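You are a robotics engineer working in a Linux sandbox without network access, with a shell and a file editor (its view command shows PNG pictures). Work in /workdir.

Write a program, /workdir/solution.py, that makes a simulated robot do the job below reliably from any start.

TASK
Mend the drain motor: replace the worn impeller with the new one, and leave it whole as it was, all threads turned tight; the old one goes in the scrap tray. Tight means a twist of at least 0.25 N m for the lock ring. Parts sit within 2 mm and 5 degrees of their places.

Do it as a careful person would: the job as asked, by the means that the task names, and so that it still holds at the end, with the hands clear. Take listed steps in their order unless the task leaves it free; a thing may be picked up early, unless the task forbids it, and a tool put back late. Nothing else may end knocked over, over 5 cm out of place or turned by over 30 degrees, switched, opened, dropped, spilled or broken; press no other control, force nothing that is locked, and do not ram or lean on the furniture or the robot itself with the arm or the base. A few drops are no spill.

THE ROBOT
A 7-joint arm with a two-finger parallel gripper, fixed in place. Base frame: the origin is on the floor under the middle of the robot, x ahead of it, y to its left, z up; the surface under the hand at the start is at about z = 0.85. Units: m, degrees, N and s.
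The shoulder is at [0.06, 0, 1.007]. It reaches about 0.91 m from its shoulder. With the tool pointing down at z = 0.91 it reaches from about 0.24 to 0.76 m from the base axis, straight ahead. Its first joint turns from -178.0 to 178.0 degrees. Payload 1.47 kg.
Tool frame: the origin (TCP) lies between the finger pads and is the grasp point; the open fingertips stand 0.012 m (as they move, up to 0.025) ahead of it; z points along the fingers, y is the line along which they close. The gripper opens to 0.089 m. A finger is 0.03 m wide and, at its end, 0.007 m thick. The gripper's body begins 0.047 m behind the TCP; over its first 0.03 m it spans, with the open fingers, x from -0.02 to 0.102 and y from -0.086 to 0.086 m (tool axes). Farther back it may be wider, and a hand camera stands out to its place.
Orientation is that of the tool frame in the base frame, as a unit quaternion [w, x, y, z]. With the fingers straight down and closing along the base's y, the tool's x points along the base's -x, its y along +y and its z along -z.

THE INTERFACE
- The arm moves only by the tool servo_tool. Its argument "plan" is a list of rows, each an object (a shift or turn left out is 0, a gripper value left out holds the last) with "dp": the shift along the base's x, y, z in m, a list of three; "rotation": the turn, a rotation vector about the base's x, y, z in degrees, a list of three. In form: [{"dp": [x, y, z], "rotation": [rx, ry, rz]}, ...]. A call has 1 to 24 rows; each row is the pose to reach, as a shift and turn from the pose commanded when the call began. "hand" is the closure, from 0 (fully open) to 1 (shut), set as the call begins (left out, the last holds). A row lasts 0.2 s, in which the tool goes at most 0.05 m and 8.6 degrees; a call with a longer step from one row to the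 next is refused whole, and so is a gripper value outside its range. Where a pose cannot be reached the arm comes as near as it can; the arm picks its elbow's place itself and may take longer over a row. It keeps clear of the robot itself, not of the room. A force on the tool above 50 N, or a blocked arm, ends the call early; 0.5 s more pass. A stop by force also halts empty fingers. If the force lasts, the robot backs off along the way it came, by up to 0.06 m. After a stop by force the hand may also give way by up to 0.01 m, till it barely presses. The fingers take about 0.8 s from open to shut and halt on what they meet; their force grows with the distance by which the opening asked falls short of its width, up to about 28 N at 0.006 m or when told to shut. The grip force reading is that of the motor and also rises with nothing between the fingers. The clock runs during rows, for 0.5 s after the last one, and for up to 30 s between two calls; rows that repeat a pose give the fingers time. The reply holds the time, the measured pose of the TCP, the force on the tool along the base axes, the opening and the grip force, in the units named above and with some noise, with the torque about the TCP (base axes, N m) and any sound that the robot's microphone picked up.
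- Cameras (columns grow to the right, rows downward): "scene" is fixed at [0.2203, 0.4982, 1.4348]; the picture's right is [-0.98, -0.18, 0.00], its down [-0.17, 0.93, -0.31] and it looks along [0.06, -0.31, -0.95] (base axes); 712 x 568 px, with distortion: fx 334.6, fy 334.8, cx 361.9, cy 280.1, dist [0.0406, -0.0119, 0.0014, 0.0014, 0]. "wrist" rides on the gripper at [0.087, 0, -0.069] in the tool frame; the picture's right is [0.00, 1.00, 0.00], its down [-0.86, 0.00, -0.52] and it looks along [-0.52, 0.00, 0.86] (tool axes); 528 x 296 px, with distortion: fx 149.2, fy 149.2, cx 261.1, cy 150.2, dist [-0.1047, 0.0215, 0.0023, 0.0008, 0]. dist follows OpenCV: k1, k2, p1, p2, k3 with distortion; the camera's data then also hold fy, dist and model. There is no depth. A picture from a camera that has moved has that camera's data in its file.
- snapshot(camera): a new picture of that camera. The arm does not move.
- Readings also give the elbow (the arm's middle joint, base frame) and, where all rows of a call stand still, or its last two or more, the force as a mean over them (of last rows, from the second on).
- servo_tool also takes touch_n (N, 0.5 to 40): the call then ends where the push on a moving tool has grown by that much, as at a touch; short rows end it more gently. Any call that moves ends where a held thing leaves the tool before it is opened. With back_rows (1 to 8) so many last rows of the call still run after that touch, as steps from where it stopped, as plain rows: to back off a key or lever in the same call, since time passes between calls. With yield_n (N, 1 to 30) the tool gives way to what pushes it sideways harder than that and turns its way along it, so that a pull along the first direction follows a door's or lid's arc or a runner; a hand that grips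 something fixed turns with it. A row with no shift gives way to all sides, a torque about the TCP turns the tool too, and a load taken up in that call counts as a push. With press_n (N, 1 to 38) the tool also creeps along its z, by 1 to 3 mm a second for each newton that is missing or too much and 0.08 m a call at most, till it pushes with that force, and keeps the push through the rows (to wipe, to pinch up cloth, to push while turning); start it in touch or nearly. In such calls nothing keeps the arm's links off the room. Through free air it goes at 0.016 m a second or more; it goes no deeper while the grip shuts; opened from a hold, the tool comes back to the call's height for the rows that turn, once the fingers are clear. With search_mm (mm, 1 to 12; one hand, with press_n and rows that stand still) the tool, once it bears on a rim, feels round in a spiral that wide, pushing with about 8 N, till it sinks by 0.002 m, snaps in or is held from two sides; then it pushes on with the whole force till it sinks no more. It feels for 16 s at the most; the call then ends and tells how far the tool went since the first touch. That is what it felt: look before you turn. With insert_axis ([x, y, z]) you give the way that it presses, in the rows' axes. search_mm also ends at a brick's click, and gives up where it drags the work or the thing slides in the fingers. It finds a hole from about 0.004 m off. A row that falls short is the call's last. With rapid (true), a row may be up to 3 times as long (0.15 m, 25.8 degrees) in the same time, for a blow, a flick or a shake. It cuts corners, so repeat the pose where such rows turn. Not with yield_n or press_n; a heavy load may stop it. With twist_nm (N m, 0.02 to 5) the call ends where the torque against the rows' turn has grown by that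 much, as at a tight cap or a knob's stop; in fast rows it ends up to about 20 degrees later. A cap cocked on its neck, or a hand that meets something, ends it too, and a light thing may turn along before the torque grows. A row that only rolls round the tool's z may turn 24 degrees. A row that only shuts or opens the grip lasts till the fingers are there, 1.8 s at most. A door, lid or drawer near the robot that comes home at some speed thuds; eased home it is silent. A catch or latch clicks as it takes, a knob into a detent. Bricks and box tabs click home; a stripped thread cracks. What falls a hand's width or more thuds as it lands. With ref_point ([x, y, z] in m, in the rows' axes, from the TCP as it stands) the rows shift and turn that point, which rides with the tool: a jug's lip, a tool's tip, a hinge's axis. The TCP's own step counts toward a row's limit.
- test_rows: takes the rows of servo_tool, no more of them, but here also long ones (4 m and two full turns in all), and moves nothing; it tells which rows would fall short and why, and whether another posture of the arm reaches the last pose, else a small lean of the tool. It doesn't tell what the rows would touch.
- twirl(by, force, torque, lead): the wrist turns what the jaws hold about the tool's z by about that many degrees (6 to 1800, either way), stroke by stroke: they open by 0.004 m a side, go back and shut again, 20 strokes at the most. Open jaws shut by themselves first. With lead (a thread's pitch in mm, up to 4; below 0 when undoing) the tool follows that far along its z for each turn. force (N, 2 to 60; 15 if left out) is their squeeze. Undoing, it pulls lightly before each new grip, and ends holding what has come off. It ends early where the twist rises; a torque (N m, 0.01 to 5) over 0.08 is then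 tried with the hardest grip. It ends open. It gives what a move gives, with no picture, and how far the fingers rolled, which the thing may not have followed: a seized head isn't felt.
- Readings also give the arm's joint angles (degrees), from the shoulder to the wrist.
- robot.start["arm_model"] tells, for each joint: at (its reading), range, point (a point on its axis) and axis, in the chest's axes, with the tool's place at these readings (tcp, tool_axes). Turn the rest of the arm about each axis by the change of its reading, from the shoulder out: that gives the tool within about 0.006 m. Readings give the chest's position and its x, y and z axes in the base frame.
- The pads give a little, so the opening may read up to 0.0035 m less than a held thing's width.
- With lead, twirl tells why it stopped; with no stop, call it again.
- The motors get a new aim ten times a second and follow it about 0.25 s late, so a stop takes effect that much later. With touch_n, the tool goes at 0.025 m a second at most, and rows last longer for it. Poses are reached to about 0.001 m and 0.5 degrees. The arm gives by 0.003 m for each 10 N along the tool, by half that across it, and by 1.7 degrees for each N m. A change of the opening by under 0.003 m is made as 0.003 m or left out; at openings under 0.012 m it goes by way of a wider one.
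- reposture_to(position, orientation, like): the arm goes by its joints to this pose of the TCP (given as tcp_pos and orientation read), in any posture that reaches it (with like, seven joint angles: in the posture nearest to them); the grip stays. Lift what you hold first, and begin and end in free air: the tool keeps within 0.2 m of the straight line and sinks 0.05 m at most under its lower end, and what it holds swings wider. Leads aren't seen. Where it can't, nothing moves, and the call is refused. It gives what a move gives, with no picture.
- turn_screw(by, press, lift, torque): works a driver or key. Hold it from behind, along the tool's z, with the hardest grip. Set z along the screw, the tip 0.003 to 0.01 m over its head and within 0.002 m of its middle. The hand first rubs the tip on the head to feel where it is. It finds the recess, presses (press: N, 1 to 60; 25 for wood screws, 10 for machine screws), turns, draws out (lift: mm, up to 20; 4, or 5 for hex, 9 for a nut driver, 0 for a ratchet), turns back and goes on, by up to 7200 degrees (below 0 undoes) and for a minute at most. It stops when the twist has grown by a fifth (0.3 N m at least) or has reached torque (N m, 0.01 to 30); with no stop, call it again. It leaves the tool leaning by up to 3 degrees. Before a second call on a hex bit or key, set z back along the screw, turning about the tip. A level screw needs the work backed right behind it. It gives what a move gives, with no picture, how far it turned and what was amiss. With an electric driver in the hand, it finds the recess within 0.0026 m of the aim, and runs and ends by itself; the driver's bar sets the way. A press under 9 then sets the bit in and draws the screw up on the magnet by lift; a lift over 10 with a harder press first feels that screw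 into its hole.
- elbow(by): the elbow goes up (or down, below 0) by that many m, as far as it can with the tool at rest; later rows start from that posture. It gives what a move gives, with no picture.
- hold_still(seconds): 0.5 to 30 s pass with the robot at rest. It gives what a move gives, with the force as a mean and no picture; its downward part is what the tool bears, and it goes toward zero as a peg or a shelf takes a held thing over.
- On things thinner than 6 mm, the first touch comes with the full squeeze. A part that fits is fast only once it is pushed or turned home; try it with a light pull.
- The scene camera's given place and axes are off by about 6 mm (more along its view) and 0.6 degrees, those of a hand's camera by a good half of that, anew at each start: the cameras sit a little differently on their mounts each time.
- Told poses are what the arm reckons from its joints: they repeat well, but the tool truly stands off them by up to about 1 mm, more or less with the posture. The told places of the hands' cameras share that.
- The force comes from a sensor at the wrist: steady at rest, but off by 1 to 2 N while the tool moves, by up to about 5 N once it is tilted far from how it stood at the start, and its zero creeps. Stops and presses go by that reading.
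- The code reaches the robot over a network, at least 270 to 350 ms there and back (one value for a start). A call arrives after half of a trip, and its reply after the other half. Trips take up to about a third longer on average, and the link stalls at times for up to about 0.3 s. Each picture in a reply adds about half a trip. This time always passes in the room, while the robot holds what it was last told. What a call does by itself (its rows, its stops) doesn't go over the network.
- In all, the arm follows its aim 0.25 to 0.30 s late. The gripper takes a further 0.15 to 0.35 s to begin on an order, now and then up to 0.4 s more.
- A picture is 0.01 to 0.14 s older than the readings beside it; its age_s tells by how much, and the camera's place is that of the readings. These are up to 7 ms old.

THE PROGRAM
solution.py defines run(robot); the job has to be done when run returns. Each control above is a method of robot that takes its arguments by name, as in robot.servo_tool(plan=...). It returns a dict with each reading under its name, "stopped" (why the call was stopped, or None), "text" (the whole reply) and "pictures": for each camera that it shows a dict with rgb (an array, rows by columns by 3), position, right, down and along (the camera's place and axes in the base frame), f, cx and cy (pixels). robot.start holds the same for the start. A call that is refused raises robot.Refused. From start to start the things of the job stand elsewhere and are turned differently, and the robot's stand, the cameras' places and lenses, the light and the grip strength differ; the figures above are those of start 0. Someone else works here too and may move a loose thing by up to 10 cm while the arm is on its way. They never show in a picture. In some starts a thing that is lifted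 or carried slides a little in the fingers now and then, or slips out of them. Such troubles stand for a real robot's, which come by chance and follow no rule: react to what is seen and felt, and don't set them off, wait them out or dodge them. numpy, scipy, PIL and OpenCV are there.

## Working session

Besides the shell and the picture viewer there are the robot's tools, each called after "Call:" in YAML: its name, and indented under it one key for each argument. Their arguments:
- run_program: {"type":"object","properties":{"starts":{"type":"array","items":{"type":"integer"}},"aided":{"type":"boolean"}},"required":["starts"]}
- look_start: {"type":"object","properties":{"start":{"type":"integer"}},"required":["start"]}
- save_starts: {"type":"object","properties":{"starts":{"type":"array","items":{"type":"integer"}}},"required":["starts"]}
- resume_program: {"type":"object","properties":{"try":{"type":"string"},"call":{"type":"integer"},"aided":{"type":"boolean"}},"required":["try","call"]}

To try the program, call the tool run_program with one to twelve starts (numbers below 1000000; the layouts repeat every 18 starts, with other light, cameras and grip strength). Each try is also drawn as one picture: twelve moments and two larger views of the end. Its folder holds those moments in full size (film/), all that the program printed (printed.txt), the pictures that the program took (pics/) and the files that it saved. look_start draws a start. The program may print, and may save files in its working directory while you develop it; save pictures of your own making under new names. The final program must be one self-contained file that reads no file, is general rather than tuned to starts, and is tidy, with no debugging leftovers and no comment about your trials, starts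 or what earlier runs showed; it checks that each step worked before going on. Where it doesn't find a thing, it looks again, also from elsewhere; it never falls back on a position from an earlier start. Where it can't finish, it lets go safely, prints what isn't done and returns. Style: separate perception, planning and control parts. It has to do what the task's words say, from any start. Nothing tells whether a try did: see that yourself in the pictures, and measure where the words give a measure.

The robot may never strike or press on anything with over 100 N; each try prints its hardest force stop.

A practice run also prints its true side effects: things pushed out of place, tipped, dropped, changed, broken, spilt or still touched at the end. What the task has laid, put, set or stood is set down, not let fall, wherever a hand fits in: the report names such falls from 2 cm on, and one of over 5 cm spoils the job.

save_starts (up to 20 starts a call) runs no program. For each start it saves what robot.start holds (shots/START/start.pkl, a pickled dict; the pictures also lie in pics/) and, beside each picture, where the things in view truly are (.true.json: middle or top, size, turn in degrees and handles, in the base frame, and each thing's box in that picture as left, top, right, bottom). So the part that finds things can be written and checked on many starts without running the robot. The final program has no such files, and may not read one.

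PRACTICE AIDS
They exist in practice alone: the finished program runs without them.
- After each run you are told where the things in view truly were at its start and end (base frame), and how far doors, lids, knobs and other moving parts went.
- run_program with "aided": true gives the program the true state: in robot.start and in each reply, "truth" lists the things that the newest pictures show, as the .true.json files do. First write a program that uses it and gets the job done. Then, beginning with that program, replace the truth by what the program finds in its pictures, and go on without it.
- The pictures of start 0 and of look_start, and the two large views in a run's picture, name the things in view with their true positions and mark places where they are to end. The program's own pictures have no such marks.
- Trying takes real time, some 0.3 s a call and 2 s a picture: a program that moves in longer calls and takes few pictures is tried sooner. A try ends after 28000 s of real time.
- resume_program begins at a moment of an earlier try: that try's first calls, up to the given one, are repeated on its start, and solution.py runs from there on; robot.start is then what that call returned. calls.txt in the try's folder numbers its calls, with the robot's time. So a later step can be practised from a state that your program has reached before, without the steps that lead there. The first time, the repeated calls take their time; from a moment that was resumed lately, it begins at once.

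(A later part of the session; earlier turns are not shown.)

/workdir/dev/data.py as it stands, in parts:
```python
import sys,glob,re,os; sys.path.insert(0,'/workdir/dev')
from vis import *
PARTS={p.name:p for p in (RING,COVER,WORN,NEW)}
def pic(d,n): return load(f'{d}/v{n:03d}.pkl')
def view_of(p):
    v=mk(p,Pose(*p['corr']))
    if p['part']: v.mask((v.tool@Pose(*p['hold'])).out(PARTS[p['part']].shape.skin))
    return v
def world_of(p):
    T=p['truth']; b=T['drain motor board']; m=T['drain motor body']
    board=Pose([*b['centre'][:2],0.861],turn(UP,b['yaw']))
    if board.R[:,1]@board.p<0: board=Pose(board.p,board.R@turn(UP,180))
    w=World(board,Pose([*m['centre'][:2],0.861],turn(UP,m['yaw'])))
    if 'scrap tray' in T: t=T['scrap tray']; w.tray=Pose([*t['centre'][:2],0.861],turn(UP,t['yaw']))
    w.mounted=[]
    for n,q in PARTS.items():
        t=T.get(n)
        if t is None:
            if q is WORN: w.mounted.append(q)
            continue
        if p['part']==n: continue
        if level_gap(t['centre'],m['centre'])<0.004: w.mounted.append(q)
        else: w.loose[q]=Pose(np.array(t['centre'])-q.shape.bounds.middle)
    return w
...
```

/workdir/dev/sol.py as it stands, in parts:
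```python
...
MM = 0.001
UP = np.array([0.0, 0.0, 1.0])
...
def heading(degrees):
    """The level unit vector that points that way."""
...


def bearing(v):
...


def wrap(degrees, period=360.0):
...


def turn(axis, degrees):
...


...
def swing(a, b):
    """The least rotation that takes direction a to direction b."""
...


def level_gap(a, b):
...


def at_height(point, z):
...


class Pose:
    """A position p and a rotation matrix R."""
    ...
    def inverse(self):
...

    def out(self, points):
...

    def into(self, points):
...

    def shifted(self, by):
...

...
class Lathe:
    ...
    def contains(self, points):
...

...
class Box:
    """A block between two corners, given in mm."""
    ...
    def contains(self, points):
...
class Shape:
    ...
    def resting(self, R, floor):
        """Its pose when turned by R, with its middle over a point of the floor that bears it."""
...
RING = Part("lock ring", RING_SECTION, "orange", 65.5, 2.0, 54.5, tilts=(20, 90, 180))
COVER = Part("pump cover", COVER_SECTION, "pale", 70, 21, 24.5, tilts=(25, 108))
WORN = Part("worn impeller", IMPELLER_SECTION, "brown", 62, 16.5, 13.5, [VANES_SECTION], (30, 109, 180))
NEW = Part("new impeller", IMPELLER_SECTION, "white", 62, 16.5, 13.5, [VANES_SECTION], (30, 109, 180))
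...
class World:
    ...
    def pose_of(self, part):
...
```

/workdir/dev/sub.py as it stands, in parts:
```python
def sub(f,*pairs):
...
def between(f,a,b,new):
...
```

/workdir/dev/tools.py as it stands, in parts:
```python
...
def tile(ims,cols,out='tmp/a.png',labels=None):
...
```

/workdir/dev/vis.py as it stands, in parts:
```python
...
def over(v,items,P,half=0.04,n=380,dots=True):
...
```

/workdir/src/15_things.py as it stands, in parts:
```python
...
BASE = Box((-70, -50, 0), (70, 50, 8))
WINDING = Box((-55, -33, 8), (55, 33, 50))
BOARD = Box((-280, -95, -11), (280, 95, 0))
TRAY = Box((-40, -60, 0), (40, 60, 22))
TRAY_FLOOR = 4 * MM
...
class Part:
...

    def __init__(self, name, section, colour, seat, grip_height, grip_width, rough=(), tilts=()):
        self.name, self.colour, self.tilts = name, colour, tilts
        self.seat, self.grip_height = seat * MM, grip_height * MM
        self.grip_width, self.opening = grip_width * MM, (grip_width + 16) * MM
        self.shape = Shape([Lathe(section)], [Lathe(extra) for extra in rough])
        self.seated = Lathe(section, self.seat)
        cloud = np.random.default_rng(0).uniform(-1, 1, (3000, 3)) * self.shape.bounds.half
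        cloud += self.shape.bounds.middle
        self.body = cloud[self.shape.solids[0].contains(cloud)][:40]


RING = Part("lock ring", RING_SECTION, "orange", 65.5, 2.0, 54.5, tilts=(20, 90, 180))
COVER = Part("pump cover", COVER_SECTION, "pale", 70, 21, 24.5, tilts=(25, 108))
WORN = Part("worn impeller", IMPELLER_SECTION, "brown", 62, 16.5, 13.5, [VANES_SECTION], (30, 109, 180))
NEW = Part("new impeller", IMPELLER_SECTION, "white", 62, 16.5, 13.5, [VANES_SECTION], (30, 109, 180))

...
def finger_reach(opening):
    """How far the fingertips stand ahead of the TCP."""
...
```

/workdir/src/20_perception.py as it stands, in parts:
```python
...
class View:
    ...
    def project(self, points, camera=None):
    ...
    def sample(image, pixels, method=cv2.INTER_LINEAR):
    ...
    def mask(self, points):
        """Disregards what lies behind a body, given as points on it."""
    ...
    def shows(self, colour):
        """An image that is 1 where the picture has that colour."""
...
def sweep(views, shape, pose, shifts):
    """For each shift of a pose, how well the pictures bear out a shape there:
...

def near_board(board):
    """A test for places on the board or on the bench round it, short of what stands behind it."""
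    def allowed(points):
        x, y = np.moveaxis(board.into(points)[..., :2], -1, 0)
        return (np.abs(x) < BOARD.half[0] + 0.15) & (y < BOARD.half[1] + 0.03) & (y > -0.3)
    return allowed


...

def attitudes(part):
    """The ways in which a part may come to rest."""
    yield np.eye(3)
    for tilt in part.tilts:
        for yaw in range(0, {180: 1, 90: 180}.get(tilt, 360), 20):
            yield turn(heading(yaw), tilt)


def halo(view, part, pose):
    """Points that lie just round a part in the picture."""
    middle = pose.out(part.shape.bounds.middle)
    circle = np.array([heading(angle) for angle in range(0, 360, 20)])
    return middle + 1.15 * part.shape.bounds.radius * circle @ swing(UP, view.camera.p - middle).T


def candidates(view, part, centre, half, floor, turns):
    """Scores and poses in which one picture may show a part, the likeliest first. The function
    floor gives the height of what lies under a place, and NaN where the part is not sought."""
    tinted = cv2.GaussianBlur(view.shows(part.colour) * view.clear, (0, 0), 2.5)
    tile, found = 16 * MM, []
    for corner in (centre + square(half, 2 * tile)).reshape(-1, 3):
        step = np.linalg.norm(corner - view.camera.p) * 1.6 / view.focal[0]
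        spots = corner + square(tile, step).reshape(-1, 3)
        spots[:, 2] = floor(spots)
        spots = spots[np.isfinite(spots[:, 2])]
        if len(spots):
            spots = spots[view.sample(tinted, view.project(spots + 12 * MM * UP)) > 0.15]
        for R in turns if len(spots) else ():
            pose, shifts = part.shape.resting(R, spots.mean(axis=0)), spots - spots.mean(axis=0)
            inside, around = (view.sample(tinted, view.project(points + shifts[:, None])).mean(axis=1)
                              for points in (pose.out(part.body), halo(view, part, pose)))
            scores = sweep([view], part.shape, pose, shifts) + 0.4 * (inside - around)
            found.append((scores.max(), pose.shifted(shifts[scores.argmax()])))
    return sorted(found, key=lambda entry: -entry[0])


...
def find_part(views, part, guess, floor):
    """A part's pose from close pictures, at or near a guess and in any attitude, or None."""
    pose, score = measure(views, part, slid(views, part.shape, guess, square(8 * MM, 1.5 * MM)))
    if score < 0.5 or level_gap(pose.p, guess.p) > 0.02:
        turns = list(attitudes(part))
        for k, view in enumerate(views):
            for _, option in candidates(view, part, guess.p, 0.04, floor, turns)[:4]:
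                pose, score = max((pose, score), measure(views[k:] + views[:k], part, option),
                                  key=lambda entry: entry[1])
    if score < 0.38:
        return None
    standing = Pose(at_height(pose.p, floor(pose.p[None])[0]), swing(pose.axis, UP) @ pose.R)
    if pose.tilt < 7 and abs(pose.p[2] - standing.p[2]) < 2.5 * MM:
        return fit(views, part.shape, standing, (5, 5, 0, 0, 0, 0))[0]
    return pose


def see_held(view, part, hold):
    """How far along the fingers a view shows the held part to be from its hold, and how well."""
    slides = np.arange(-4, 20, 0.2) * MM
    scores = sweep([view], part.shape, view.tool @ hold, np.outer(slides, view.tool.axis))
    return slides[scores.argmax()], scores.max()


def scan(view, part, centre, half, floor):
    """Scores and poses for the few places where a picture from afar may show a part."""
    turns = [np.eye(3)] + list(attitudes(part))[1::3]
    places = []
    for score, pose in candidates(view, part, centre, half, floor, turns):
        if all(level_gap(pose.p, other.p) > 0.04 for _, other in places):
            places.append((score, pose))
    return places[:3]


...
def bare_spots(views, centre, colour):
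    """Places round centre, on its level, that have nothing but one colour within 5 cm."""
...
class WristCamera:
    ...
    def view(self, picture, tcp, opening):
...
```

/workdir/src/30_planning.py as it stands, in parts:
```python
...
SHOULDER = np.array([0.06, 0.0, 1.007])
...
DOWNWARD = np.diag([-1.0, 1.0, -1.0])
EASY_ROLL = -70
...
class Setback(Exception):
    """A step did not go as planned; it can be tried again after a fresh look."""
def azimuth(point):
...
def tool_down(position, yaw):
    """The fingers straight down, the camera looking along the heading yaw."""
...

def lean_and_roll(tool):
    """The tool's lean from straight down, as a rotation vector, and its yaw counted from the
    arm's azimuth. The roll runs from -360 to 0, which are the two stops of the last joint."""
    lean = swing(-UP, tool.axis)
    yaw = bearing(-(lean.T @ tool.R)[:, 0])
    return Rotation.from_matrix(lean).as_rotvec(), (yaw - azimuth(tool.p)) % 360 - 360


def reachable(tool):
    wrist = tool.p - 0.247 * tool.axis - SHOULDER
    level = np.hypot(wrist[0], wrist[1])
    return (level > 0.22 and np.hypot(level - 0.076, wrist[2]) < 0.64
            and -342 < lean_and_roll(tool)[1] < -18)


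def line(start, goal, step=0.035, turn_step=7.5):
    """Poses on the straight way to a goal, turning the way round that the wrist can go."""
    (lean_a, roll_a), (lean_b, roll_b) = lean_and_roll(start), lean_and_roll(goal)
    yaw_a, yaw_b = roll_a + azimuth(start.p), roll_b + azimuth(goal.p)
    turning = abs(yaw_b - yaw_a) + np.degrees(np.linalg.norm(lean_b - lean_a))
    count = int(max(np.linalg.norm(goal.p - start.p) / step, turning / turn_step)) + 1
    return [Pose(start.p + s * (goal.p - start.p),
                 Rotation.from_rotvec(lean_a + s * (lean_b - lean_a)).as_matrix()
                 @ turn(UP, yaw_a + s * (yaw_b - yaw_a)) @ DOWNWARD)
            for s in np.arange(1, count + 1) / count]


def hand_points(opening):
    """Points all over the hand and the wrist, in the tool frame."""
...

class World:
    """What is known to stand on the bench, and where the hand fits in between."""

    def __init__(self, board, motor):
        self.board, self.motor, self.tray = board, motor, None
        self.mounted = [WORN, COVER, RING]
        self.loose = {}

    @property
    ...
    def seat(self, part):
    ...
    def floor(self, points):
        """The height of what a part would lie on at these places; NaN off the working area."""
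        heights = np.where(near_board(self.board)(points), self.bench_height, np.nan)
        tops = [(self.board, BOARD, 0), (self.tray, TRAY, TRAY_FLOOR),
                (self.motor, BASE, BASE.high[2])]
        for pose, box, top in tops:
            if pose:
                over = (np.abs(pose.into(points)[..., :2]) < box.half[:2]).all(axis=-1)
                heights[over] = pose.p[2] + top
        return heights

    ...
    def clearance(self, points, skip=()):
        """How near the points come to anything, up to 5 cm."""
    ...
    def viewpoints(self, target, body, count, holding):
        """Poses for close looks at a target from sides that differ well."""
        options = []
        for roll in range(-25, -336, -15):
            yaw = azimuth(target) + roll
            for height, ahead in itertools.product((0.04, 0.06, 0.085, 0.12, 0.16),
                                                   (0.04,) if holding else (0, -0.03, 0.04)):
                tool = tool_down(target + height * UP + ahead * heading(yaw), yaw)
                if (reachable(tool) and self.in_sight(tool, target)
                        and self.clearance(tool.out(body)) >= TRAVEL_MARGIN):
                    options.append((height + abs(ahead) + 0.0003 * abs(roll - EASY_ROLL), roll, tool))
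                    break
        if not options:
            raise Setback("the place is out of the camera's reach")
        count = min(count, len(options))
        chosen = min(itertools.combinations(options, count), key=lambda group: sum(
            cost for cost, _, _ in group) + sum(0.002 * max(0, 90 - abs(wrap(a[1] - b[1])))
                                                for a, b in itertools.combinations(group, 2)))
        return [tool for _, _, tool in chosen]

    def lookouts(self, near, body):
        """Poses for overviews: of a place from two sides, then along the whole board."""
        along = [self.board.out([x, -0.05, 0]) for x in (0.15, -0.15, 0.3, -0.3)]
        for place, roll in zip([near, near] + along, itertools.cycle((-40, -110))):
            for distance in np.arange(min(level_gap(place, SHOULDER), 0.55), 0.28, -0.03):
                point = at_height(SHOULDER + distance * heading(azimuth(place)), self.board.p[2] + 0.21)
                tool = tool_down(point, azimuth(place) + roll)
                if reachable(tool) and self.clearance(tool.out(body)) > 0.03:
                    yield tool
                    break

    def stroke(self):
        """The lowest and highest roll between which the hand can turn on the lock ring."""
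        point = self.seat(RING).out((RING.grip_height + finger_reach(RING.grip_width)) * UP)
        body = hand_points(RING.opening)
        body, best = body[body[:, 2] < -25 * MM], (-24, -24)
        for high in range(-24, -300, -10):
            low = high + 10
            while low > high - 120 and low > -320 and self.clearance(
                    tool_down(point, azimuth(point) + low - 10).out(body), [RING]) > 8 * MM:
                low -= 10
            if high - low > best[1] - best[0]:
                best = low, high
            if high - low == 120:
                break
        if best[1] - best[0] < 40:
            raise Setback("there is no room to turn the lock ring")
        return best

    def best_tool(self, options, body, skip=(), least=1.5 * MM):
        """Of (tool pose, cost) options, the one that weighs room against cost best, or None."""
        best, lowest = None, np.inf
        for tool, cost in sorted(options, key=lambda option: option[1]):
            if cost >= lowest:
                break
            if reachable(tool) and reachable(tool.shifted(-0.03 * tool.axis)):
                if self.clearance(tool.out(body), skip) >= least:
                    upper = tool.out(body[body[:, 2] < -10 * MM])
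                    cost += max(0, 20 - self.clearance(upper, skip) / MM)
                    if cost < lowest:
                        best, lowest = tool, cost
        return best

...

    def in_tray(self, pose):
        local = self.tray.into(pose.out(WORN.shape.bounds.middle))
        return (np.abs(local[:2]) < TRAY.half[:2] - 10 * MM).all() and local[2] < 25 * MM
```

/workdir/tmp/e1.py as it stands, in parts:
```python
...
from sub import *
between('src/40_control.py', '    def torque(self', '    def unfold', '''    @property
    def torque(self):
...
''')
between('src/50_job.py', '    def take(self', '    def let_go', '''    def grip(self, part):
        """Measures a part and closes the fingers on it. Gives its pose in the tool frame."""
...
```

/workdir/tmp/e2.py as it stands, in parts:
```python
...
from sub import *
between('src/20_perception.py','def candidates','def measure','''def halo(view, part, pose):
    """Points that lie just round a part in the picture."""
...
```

```bash
cd /workdir; cat > tmp/t6.py <<'EOF'
import sys; sys.path.insert(0,'/workdir/dev')
from data import *
ims=[];lab=[]
for s,n,part in ((11,24,NEW),(11,24,COVER),(12,8,NEW),(12,37,NEW),(12,37,WORN),(13,13,NEW),(14,12,NEW),(15,10,NEW),(15,26,COVER),(15,26,NEW),(17,8,NEW),(10,24,COVER)):
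    p=pic(f'/workdir/runs/018_start{s}',n); v=view_of(p); w=world_of(p)
    for o in (WORN,NEW,COVER,RING):
        if o is not part and w.pose_of(o): v.mask(w.pose_of(o).out(o.shape.skin))
    mid=w.loose[part].out(part.shape.bounds.middle)
    for sc,q in [c for c in scan(v,part,w.board.p,0.35,w.floor) if level_gap(c[1].out(part.shape.bounds.middle),mid)>0.02][:2]:
        ims.append(over(v,[(part.shape,q)],q.p,0.08,200)); lab.append(f'{s} {part.name[:4]} {sc:.2f} y{w.board.into(q.p)[1]*1000:.0f} t{q.tilt:.0f}')
tile(ims,8,labels=lab)
EOF
python3 tmp/t6.py
```

```text
(no output)
```

View /workdir/tmp/a.png

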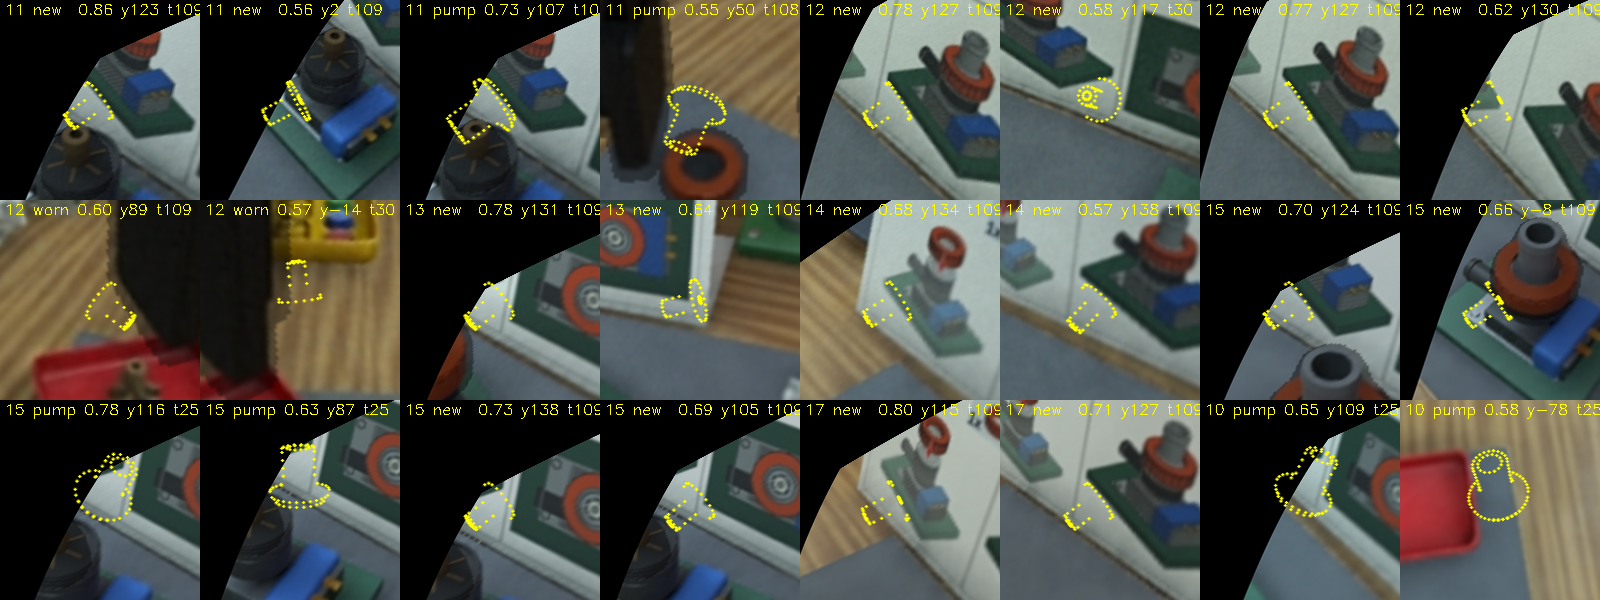

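```bash
cd /workdir; cat > tmp/e3.py <<'EOF'
import sys; sys.path.insert(0,'/workdir/dev')
from sub import *
sub('src/15_things.py',
 'tilts=(20, 90, 180))', 'tilts=(25, 90, 180))',
 'tilts=(25, 108))', 'tilts=(35, 108))',
 '(30, 109, 180))', '(33, 109, 180))',
 '''        self.body = cloud[self.shape.solids[0].contains(cloud)][:40]
''','''        self.body = cloud[self.shape.solids[0].contains(cloud)][:40]

    def attitudes(self):
        """The ways in which it may stand, lean or lie: for each tilt, a list of rotations."""
        return [[turn(heading(yaw), tilt) for yaw in range(0, 360 if tilt % 180 else 1, 20)]
                for tilt in (0, *self.tilts)]
''')
between('src/20_perception.py','def attitudes','def halo','')
sub('src/20_perception.py',
 '''    tinted = cv2.GaussianBlur(view.shows(part.colour) * view.clear, (0, 0), 2.5)
''','''    tinted = cv2.GaussianBlur(view.shows(part.colour) * view.clear, (0, 0), 2.5)
    untinted = cv2.GaussianBlur((1 - view.shows(part.colour)) * view.clear, (0, 0), 2.5)
''',
 '''            inside, around = (view.sample(tinted, view.project(points + shifts[:, None])).mean(axis=1)
                              for points in (pose.out(part.body), halo(view, part, pose)))
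            scores = sweep([view], part.shape, pose, shifts) + 0.4 * (inside - around)
''','''            inside = view.sample(tinted, view.project(pose.out(part.body) + shifts[:, None]))
            around = view.sample(untinted, view.project(halo(view, part, pose) + shifts[:, None]))
            scores = (sweep([view], part.shape, pose, shifts) - 0.08 * (pose.tilt > 45)
                      + 0.4 * (inside.mean(axis=1) + around.mean(axis=1) - 1))
''',
 'turns = list(attitudes(part))', 'turns = sum(part.attitudes(), [])',
 'turns = [np.eye(3)] + list(attitudes(part))[1::3]', 'turns = [R for group in part.attitudes() for R in group[::2]]',
 '(y < BOARD.half[1] + 0.03)', '(y < BOARD.half[1] + beyond)',
 'def near_board(board):', 'def near_board(board, beyond=0.03):',
 'np.arange(-4, 20, 0.2) * MM', 'np.arange(-12, 12, 0.2) * MM')

sub('src/30_planning.py',
 '''    return (level > 0.22 and np.hypot(level - 0.076, wrist[2]) < 0.64
            and -342 < lean_and_roll(tool)[1] < -18)
''','''    outward = abs(wrap(bearing(tool.axis) - azimuth(tool.p))) < 45
    return (level > 0.22 and np.hypot(level - 0.076, wrist[2]) < 0.64
            and lean(tool) < (76 if outward else 42) and -342 < lean_and_roll(tool)[1] < -18)
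''',
 '''def lean_and_roll(tool):
    """The tool's lean from straight down, as a rotation vector, and its yaw counted from the
    arm's azimuth. The roll runs from -360 to 0, which are the two stops of the last joint."""
    lean = swing(-UP, tool.axis)
    yaw = bearing(-(lean.T @ tool.R)[:, 0])
    return Rotation.from_matrix(lean).as_rotvec(), (yaw - azimuth(tool.p)) % 360 - 360
''','''def lean(tool):
    return 180 - tool.tilt


def roll(tool):
    """The tool's yaw counted from the arm's azimuth. It runs from -360 to 0,
    which are the two stops of the last joint."""
    yaw = bearing(-swing(tool.axis, -UP) @ tool.R[:, 0])
    return (yaw - azimuth(tool.p)) % 360 - 360


def awkwardness(tool, yaw):
    return abs(wrap(roll(tool) + azimuth(tool.p) - yaw)) / 20 + lean(tool) / 10
''',
 '''    (lean_a, roll_a), (lean_b, roll_b) = lean_and_roll(start), lean_and_roll(goal)
    yaw_a, yaw_b = roll_a + azimuth(start.p), roll_b + azimuth(goal.p)
''','''    lean_a, lean_b = (Rotation.from_matrix(swing(-UP, end.axis)).as_rotvec() for end in (start, goal))
    yaw_a, yaw_b = (roll(end) + azimuth(end.p) for end in (start, goal))
''',
 'np.where(near_board(self.board)(points)', 'np.where(near_board(self.board, 0)(points)',
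 '''                (self.motor, BASE, BASE.high[2])]
''','''                (self.motor, BASE, BASE.high[2]), (self.motor, WINDING, WINDING.high[2]),
                (self.motor, HEAD, HEAD.high[2])]
''',
 '''        for roll in range(-25, -336, -15):
            yaw = azimuth(target) + roll
''','''        for side in range(-25, -336, -15):
            yaw = azimuth(target) + side
''',
 'abs(roll - EASY_ROLL), roll, tool', 'abs(side - EASY_ROLL), side, tool',
 '''        if not options:
            raise Setback("the place is out of the camera's reach")
        count = min(count, len(options))
''','''        if len(options) < count:
            return []
''',
 'for place, roll in zip([near', 'for place, side in zip([near', 'azimuth(place) + roll)', 'azimuth(place) + side)')
sub('src/15_things.py', 'BOARD = Box', 'HEAD = Box((-24, -24, 50), (24, 24, 74))\nBOARD = Box')
between('src/30_planning.py','    def best_tool','    def in_tray','''    def best_tool(self, options, body, skip, least):
        """Of (tool pose, cost) options, the one that weighs room against cost best, or None."""
        best, lowest = None, np.inf
        for tool, cost in sorted(options, key=lambda option: option[1]):
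            if cost >= lowest:
                break
            if reachable(tool) and reachable(tool.shifted(-0.03 * tool.axis)):
                if self.clearance(tool.out(body), skip) >= least:
                    upper = tool.out(body[body[:, 2] < -10 * MM])
                    cost += max(0, 20 - self.clearance(upper, skip) / MM)
                    if cost < lowest:
                        best, lowest = tool, cost
        return best

    def grasp(self, part, yaw):
        """A tool pose that takes a part, along its axis if it can, with the yaw as near as may
        be. Failing that it is pitched, best so that the camera is on top once the part stands."""
        pose, body = self.pose_of(part), hand_points(part.opening)
        for pitches, depths in (([0], [0]), (range(-170, 180, 10), (8 * MM, 6 * MM, 4 * MM))):
            options = []
            for pitch, spin, depth in itertools.product(pitches, range(0, 360, 10), depths):
                tool = pose @ gripping(part, pitch, spin, depth)
                if lean(tool) < 42:
                    options.append((tool, awkwardness(tool, yaw) + abs(pitch) / 5
                                    + 30 * (pitch < -30) - 2 * depth / MM))
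            tool = self.best_tool(options, body, [part], 1.2 * MM)
            if tool:
                return tool

    def placing(self, part, hold, places, yaw):
        """A tool pose that gives a held part one of these poses (the earlier, the better),
        turned about its own axis as is handiest, or None."""
        options = []
        for (rank, place), spin in itertools.product(enumerate(places), range(0, 360, 10)):
            tool = place @ Pose([0, 0, 0], turn(UP, spin)) @ hold.inverse()
            if lean(tool) < 76:
                options.append((tool, awkwardness(tool, yaw) + 5 * rank / len(places)))
        return self.best_tool(options, hand_points(part.opening), [part], 0.5 * MM)

    def setting_down(self, part, hold, spots, yaw):
        """A tool pose that puts a held part on one of the spots, as upright as the hold allows."""
        for turns in part.attitudes():
            places = [part.shape.resting(R, spot) for spot in spots for R in turns]
            tool = self.placing(part, hold, places, yaw)
            if tool:
                return tool

    def parking(self, view, yaw):
        """A few bare places on the bench near the motor, with room for the hand all round."""
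        spots = np.vstack([bare_spots([view], at_height(self.motor.p, self.bench_height), "wood"),
                           bare_spots([view], self.motor.p, "grey")])
        spots = spots[np.abs(self.floor(spots) - spots[:, 2]) < 2 * MM]
        body, chosen = hand_points(0.08), []
        for spot in sorted(spots, key=lambda spot: level_gap(spot, self.motor.p)
                           + 2 * max(0, abs(level_gap(spot, SHOULDER) - 0.47) - 0.1)):
            tool = tool_down(spot + 0.025 * UP, yaw)
            if (len(chosen) < 10 and level_gap(spot, self.motor.p) > 0.14
                    and all(level_gap(spot, other) > 0.05 for other in chosen)
                    and all(level_gap(spot, pose.p) > 0.095 for pose in self.loose.values())
                    and reachable(tool)
                    and self.clearance(tool.out(body[body[:, 2] < -10 * MM])) > 0.02):
                chosen.append(spot)
        return chosen

    def tray_spots(self):
        return [self.tray.out([0, y, TRAY_FLOOR]) for y in (0, 0.022, -0.022)]

''')
sub('src/30_planning.py','class World:','''def gripping(part, pitch, spin, depth):
    """The tool's pose in a part's frame as it grips the part. Pitched, its fingers reach
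    across the part's axis by up to depth."""
    R, across = turn(UP, spin) @ turn([0, 1, 0], pitch) @ DOWNWARD, abs(np.sin(np.radians(pitch)))
    height = np.interp(abs(pitch), [0, 30, 60, 120, 180], part.grip_heights)
    return Pose(height * UP - (finger_reach(part.grip_width) - depth * across) * R[:, 2], R)


class World:''', 'RING.grip_height + finger_reach(RING.grip_width)) * UP)', 'RING.grip_heights[0] + finger_reach(RING.grip_width)) * UP)',
'''        point = self.seat(RING).out((RING.grip_heights[0] + finger_reach(RING.grip_width)) * UP)
''','''        point = self.ring_grip()
''',
'''    def stroke(self):''','''    def ring_grip(self):
        """Where the TCP stands when it grips the lock ring in its seat."""
        return self.seat(RING).out(gripping(RING, 0, 0, 0).p)

    def stroke(self):''')
sub('src/15_things.py', 'seat, grip_height, grip_width', 'seat, grip_heights, grip_width',
 'self.seat, self.grip_height = seat * MM, grip_height * MM', 'self.seat, self.grip_heights = seat * MM, np.array(grip_heights) * MM',
 '65.5, 2.0, 54.5', '65.5, (2, 6, 8.5, 8.5, 15), 54.5', '70, 21, 24.5', '70, (21, 29, 35, 36, 36), 24.5', '62, 16.5, 13.5', '62, (16.5, 24, 29.5, 31, 31), 13.5')
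for f in ('src/30_planning.py','src/40_control.py','src/50_job.py'):
    import re
    s=open('/workdir/'+f).read(); s=re.sub(r'lean_and_roll\(([\w.]+)\)\[1\]', r'roll(\1)', s); open('/workdir/'+f,'w').write(s)
EOF
python3 tmp/e3.py; grep -n "lean_and_roll\|roll" src/50_job.py src/40_control.py | cut -c1-140; dev/build.sh; python3 tmp/t5.py | awk '{print}' | cut -c1-50 | paste - - 
```

```text
src/50_job.py:40:        tools.sort(key=lambda tool: roll(tool))
src/50_job.py:77:        for roll, height, ahead in ((-25, 0.15, 0), (-70, 0.15, 0.05), (-115, 0.145, 0),
src/50_job.py:79:            yaw = azimuth(world.motor.p) + roll
src/50_job.py:265:    def regrip(self, roll, height):
src/50_job.py:269:        arm.travel(line(arm.pose, tool_down(at_height(motor.p, height), azimuth(motor.p) + roll)))
src/50_job.py:289:            if roll(arm.pose) > first + 30:
src/50_job.py:292:            step += arm.twist(last - roll(arm.pose), THREAD_PITCH, 7.5, twist_nm=0.6)
src/50_job.py:304:            roll = roll(arm.pose)
src/50_job.py:305:            if roll < last + 10:
src/50_job.py:309:            turned -= arm.twist(max(last - roll, -45 if near_home else -130), THREAD_PITCH,
src/40_control.py:100:        return roll(self.pose) - roll(start)
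src/40_control.py:110:        posture = [azimuth(goal.p), 5, 0, 90, 0, 85, -180 - roll(goal)]
10 008 new i vis 1.0 T0.87 f0.52 f0.48 4.5s	10 024 lock  vis 1.0 T0.76 f0.26 f0.13 0.7s
10 024 pump  vis 0.0 f0.56 f0.42 f0.36 3.3s	10 024 new i vis 1.0 T0.70 f0.53 f0.37 2.2s
11 008 new i vis 1.0 T0.95 f0.64 f0.47 3.5s	11 024 lock  vis 1.0 T1.02 f0.32 f0.30 0.7s
11 024 pump  vis 0.0 f0.42 f0.36 f0.35 4.5s	11 024 new i vis 1.0 T0.93 f0.48 f0.45 2.7s
12 008 new i vis 1.0 T0.74 f0.53 f0.45 2.4s	12 009 new i vis 1.0 f0.52 T0.47 f0.38 3.2s
12 010 new i vis 1.0 T0.97 f0.45 f0.40 2.3s	12 011 new i vis 1.0 T0.79 f0.50 f0.44 2.4s
12 025 lock  vis 0.0 f0.23 f0.16 f0.15 0.3s	12 025 pump  vis 0.9 T0.77 f0.44 f0.34 3.0s
12 025 new i vis 1.0 T0.75 f0.44 f0.40 2.0s	12 037 lock  vis 1.0 T0.63 f0.15 f0.13 0.7s
12 037 pump  vis 1.0 T1.08 f0.46 f0.36 5.1s	12 037 worn  vis 1.0 T0.57 f0.47 f0.46 5.2s
12 037 new i vis 1.0 T0.77 f0.52 f0.46 2.5s	13 008 new i vis 0.0 f0.40 f0.40 f0.40 3.7s
13 011 new i vis 1.0 T0.95 f0.62 f0.50 2.0s	13 012 new i vis 1.0 T0.92 f0.44 f0.42 3.7s
13 013 new i vis 1.0 T1.00 f0.62 f0.51 1.8s	13 014 new i vis 1.0 T0.87 f0.43 f0.43 3.7s
13 015 new i vis 1.0 T1.03 f0.64 f0.54 2.0s	13 016 new i vis 1.0 T0.92 f0.42 f0.41 3.8s
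13 017 new i vis 1.0 T1.07 f0.64 f0.52 2.0s	13 018 new i vis 1.0 T0.89 f0.42 f0.42 3.9s
13 019 new i vis 1.0 T0.99 f0.63 f0.52 1.9s	14 008 new i vis 0.9 T0.58 f0.42 f0.42 3.5s
14 012 new i vis 1.0 T0.79 f0.42 f0.40 3.5s	14 013 new i vis 1.0 T0.86 f0.55 f0.40 2.0s
14 014 new i vis 1.0 T0.80 f0.40 f0.40 3.5s	14 015 new i vis 1.0 T0.79 f0.57 f0.39 1.8s
14 016 new i vis 1.0 T0.82 f0.43 f0.42 3.4s	14 017 new i vis 1.0 T0.85 f0.54 f0.38 1.9s
14 018 new i vis 1.0 T0.78 f0.43 f0.42 3.3s	14 019 new i vis 1.0 T0.88 f0.57 f0.40 1.9s
14 020 new i vis 1.0 T0.84 f0.43 f0.41 3.4s	14 021 new i vis 1.0 T0.82 f0.56 f0.38 2.0s
15 008 new i vis 1.0 T0.83 f0.50 f0.48 3.9s	15 009 new i vis 1.0 T0.67 f0.52 f0.46 3.1s
15 010 new i vis 1.0 T0.65 f0.65 f0.54 2.8s	15 011 new i vis 1.0 T0.80 f0.51 f0.49 3.9s
15 026 lock  vis 1.0 T0.88 f0.18 f0.13 0.7s	15 026 pump  vis 0.0 f0.51 f0.47 f0.45 3.4s
15 026 new i vis 0.7 f0.70 f0.54 T0.43 1.7s	16 008 new i vis 1.0 T0.90 f0.34 f0.33 3.6s
16 024 lock  vis 0.0 f0.12 f0.09 f-0.02 0.4s	16 024 pump  vis 1.0 T0.84 f0.49 f0.39 3.5s
16 024 new i vis 1.0 T0.92 f0.45 f0.34 1.8s	17 008 new i vis 1.0 T0.85 f0.58 f0.51 1.6s
17 016 new i vis 1.0 T0.84 f0.47 f0.47 2.4s	17 031 lock  vis 0.0 f0.26 f0.18 0.4s
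17 031 pump  vis 0.0 f0.43 f0.43 f0.38 2.7s	17 031 new i vis 1.0 T1.12 f0.59 f0.31 0.6s
```

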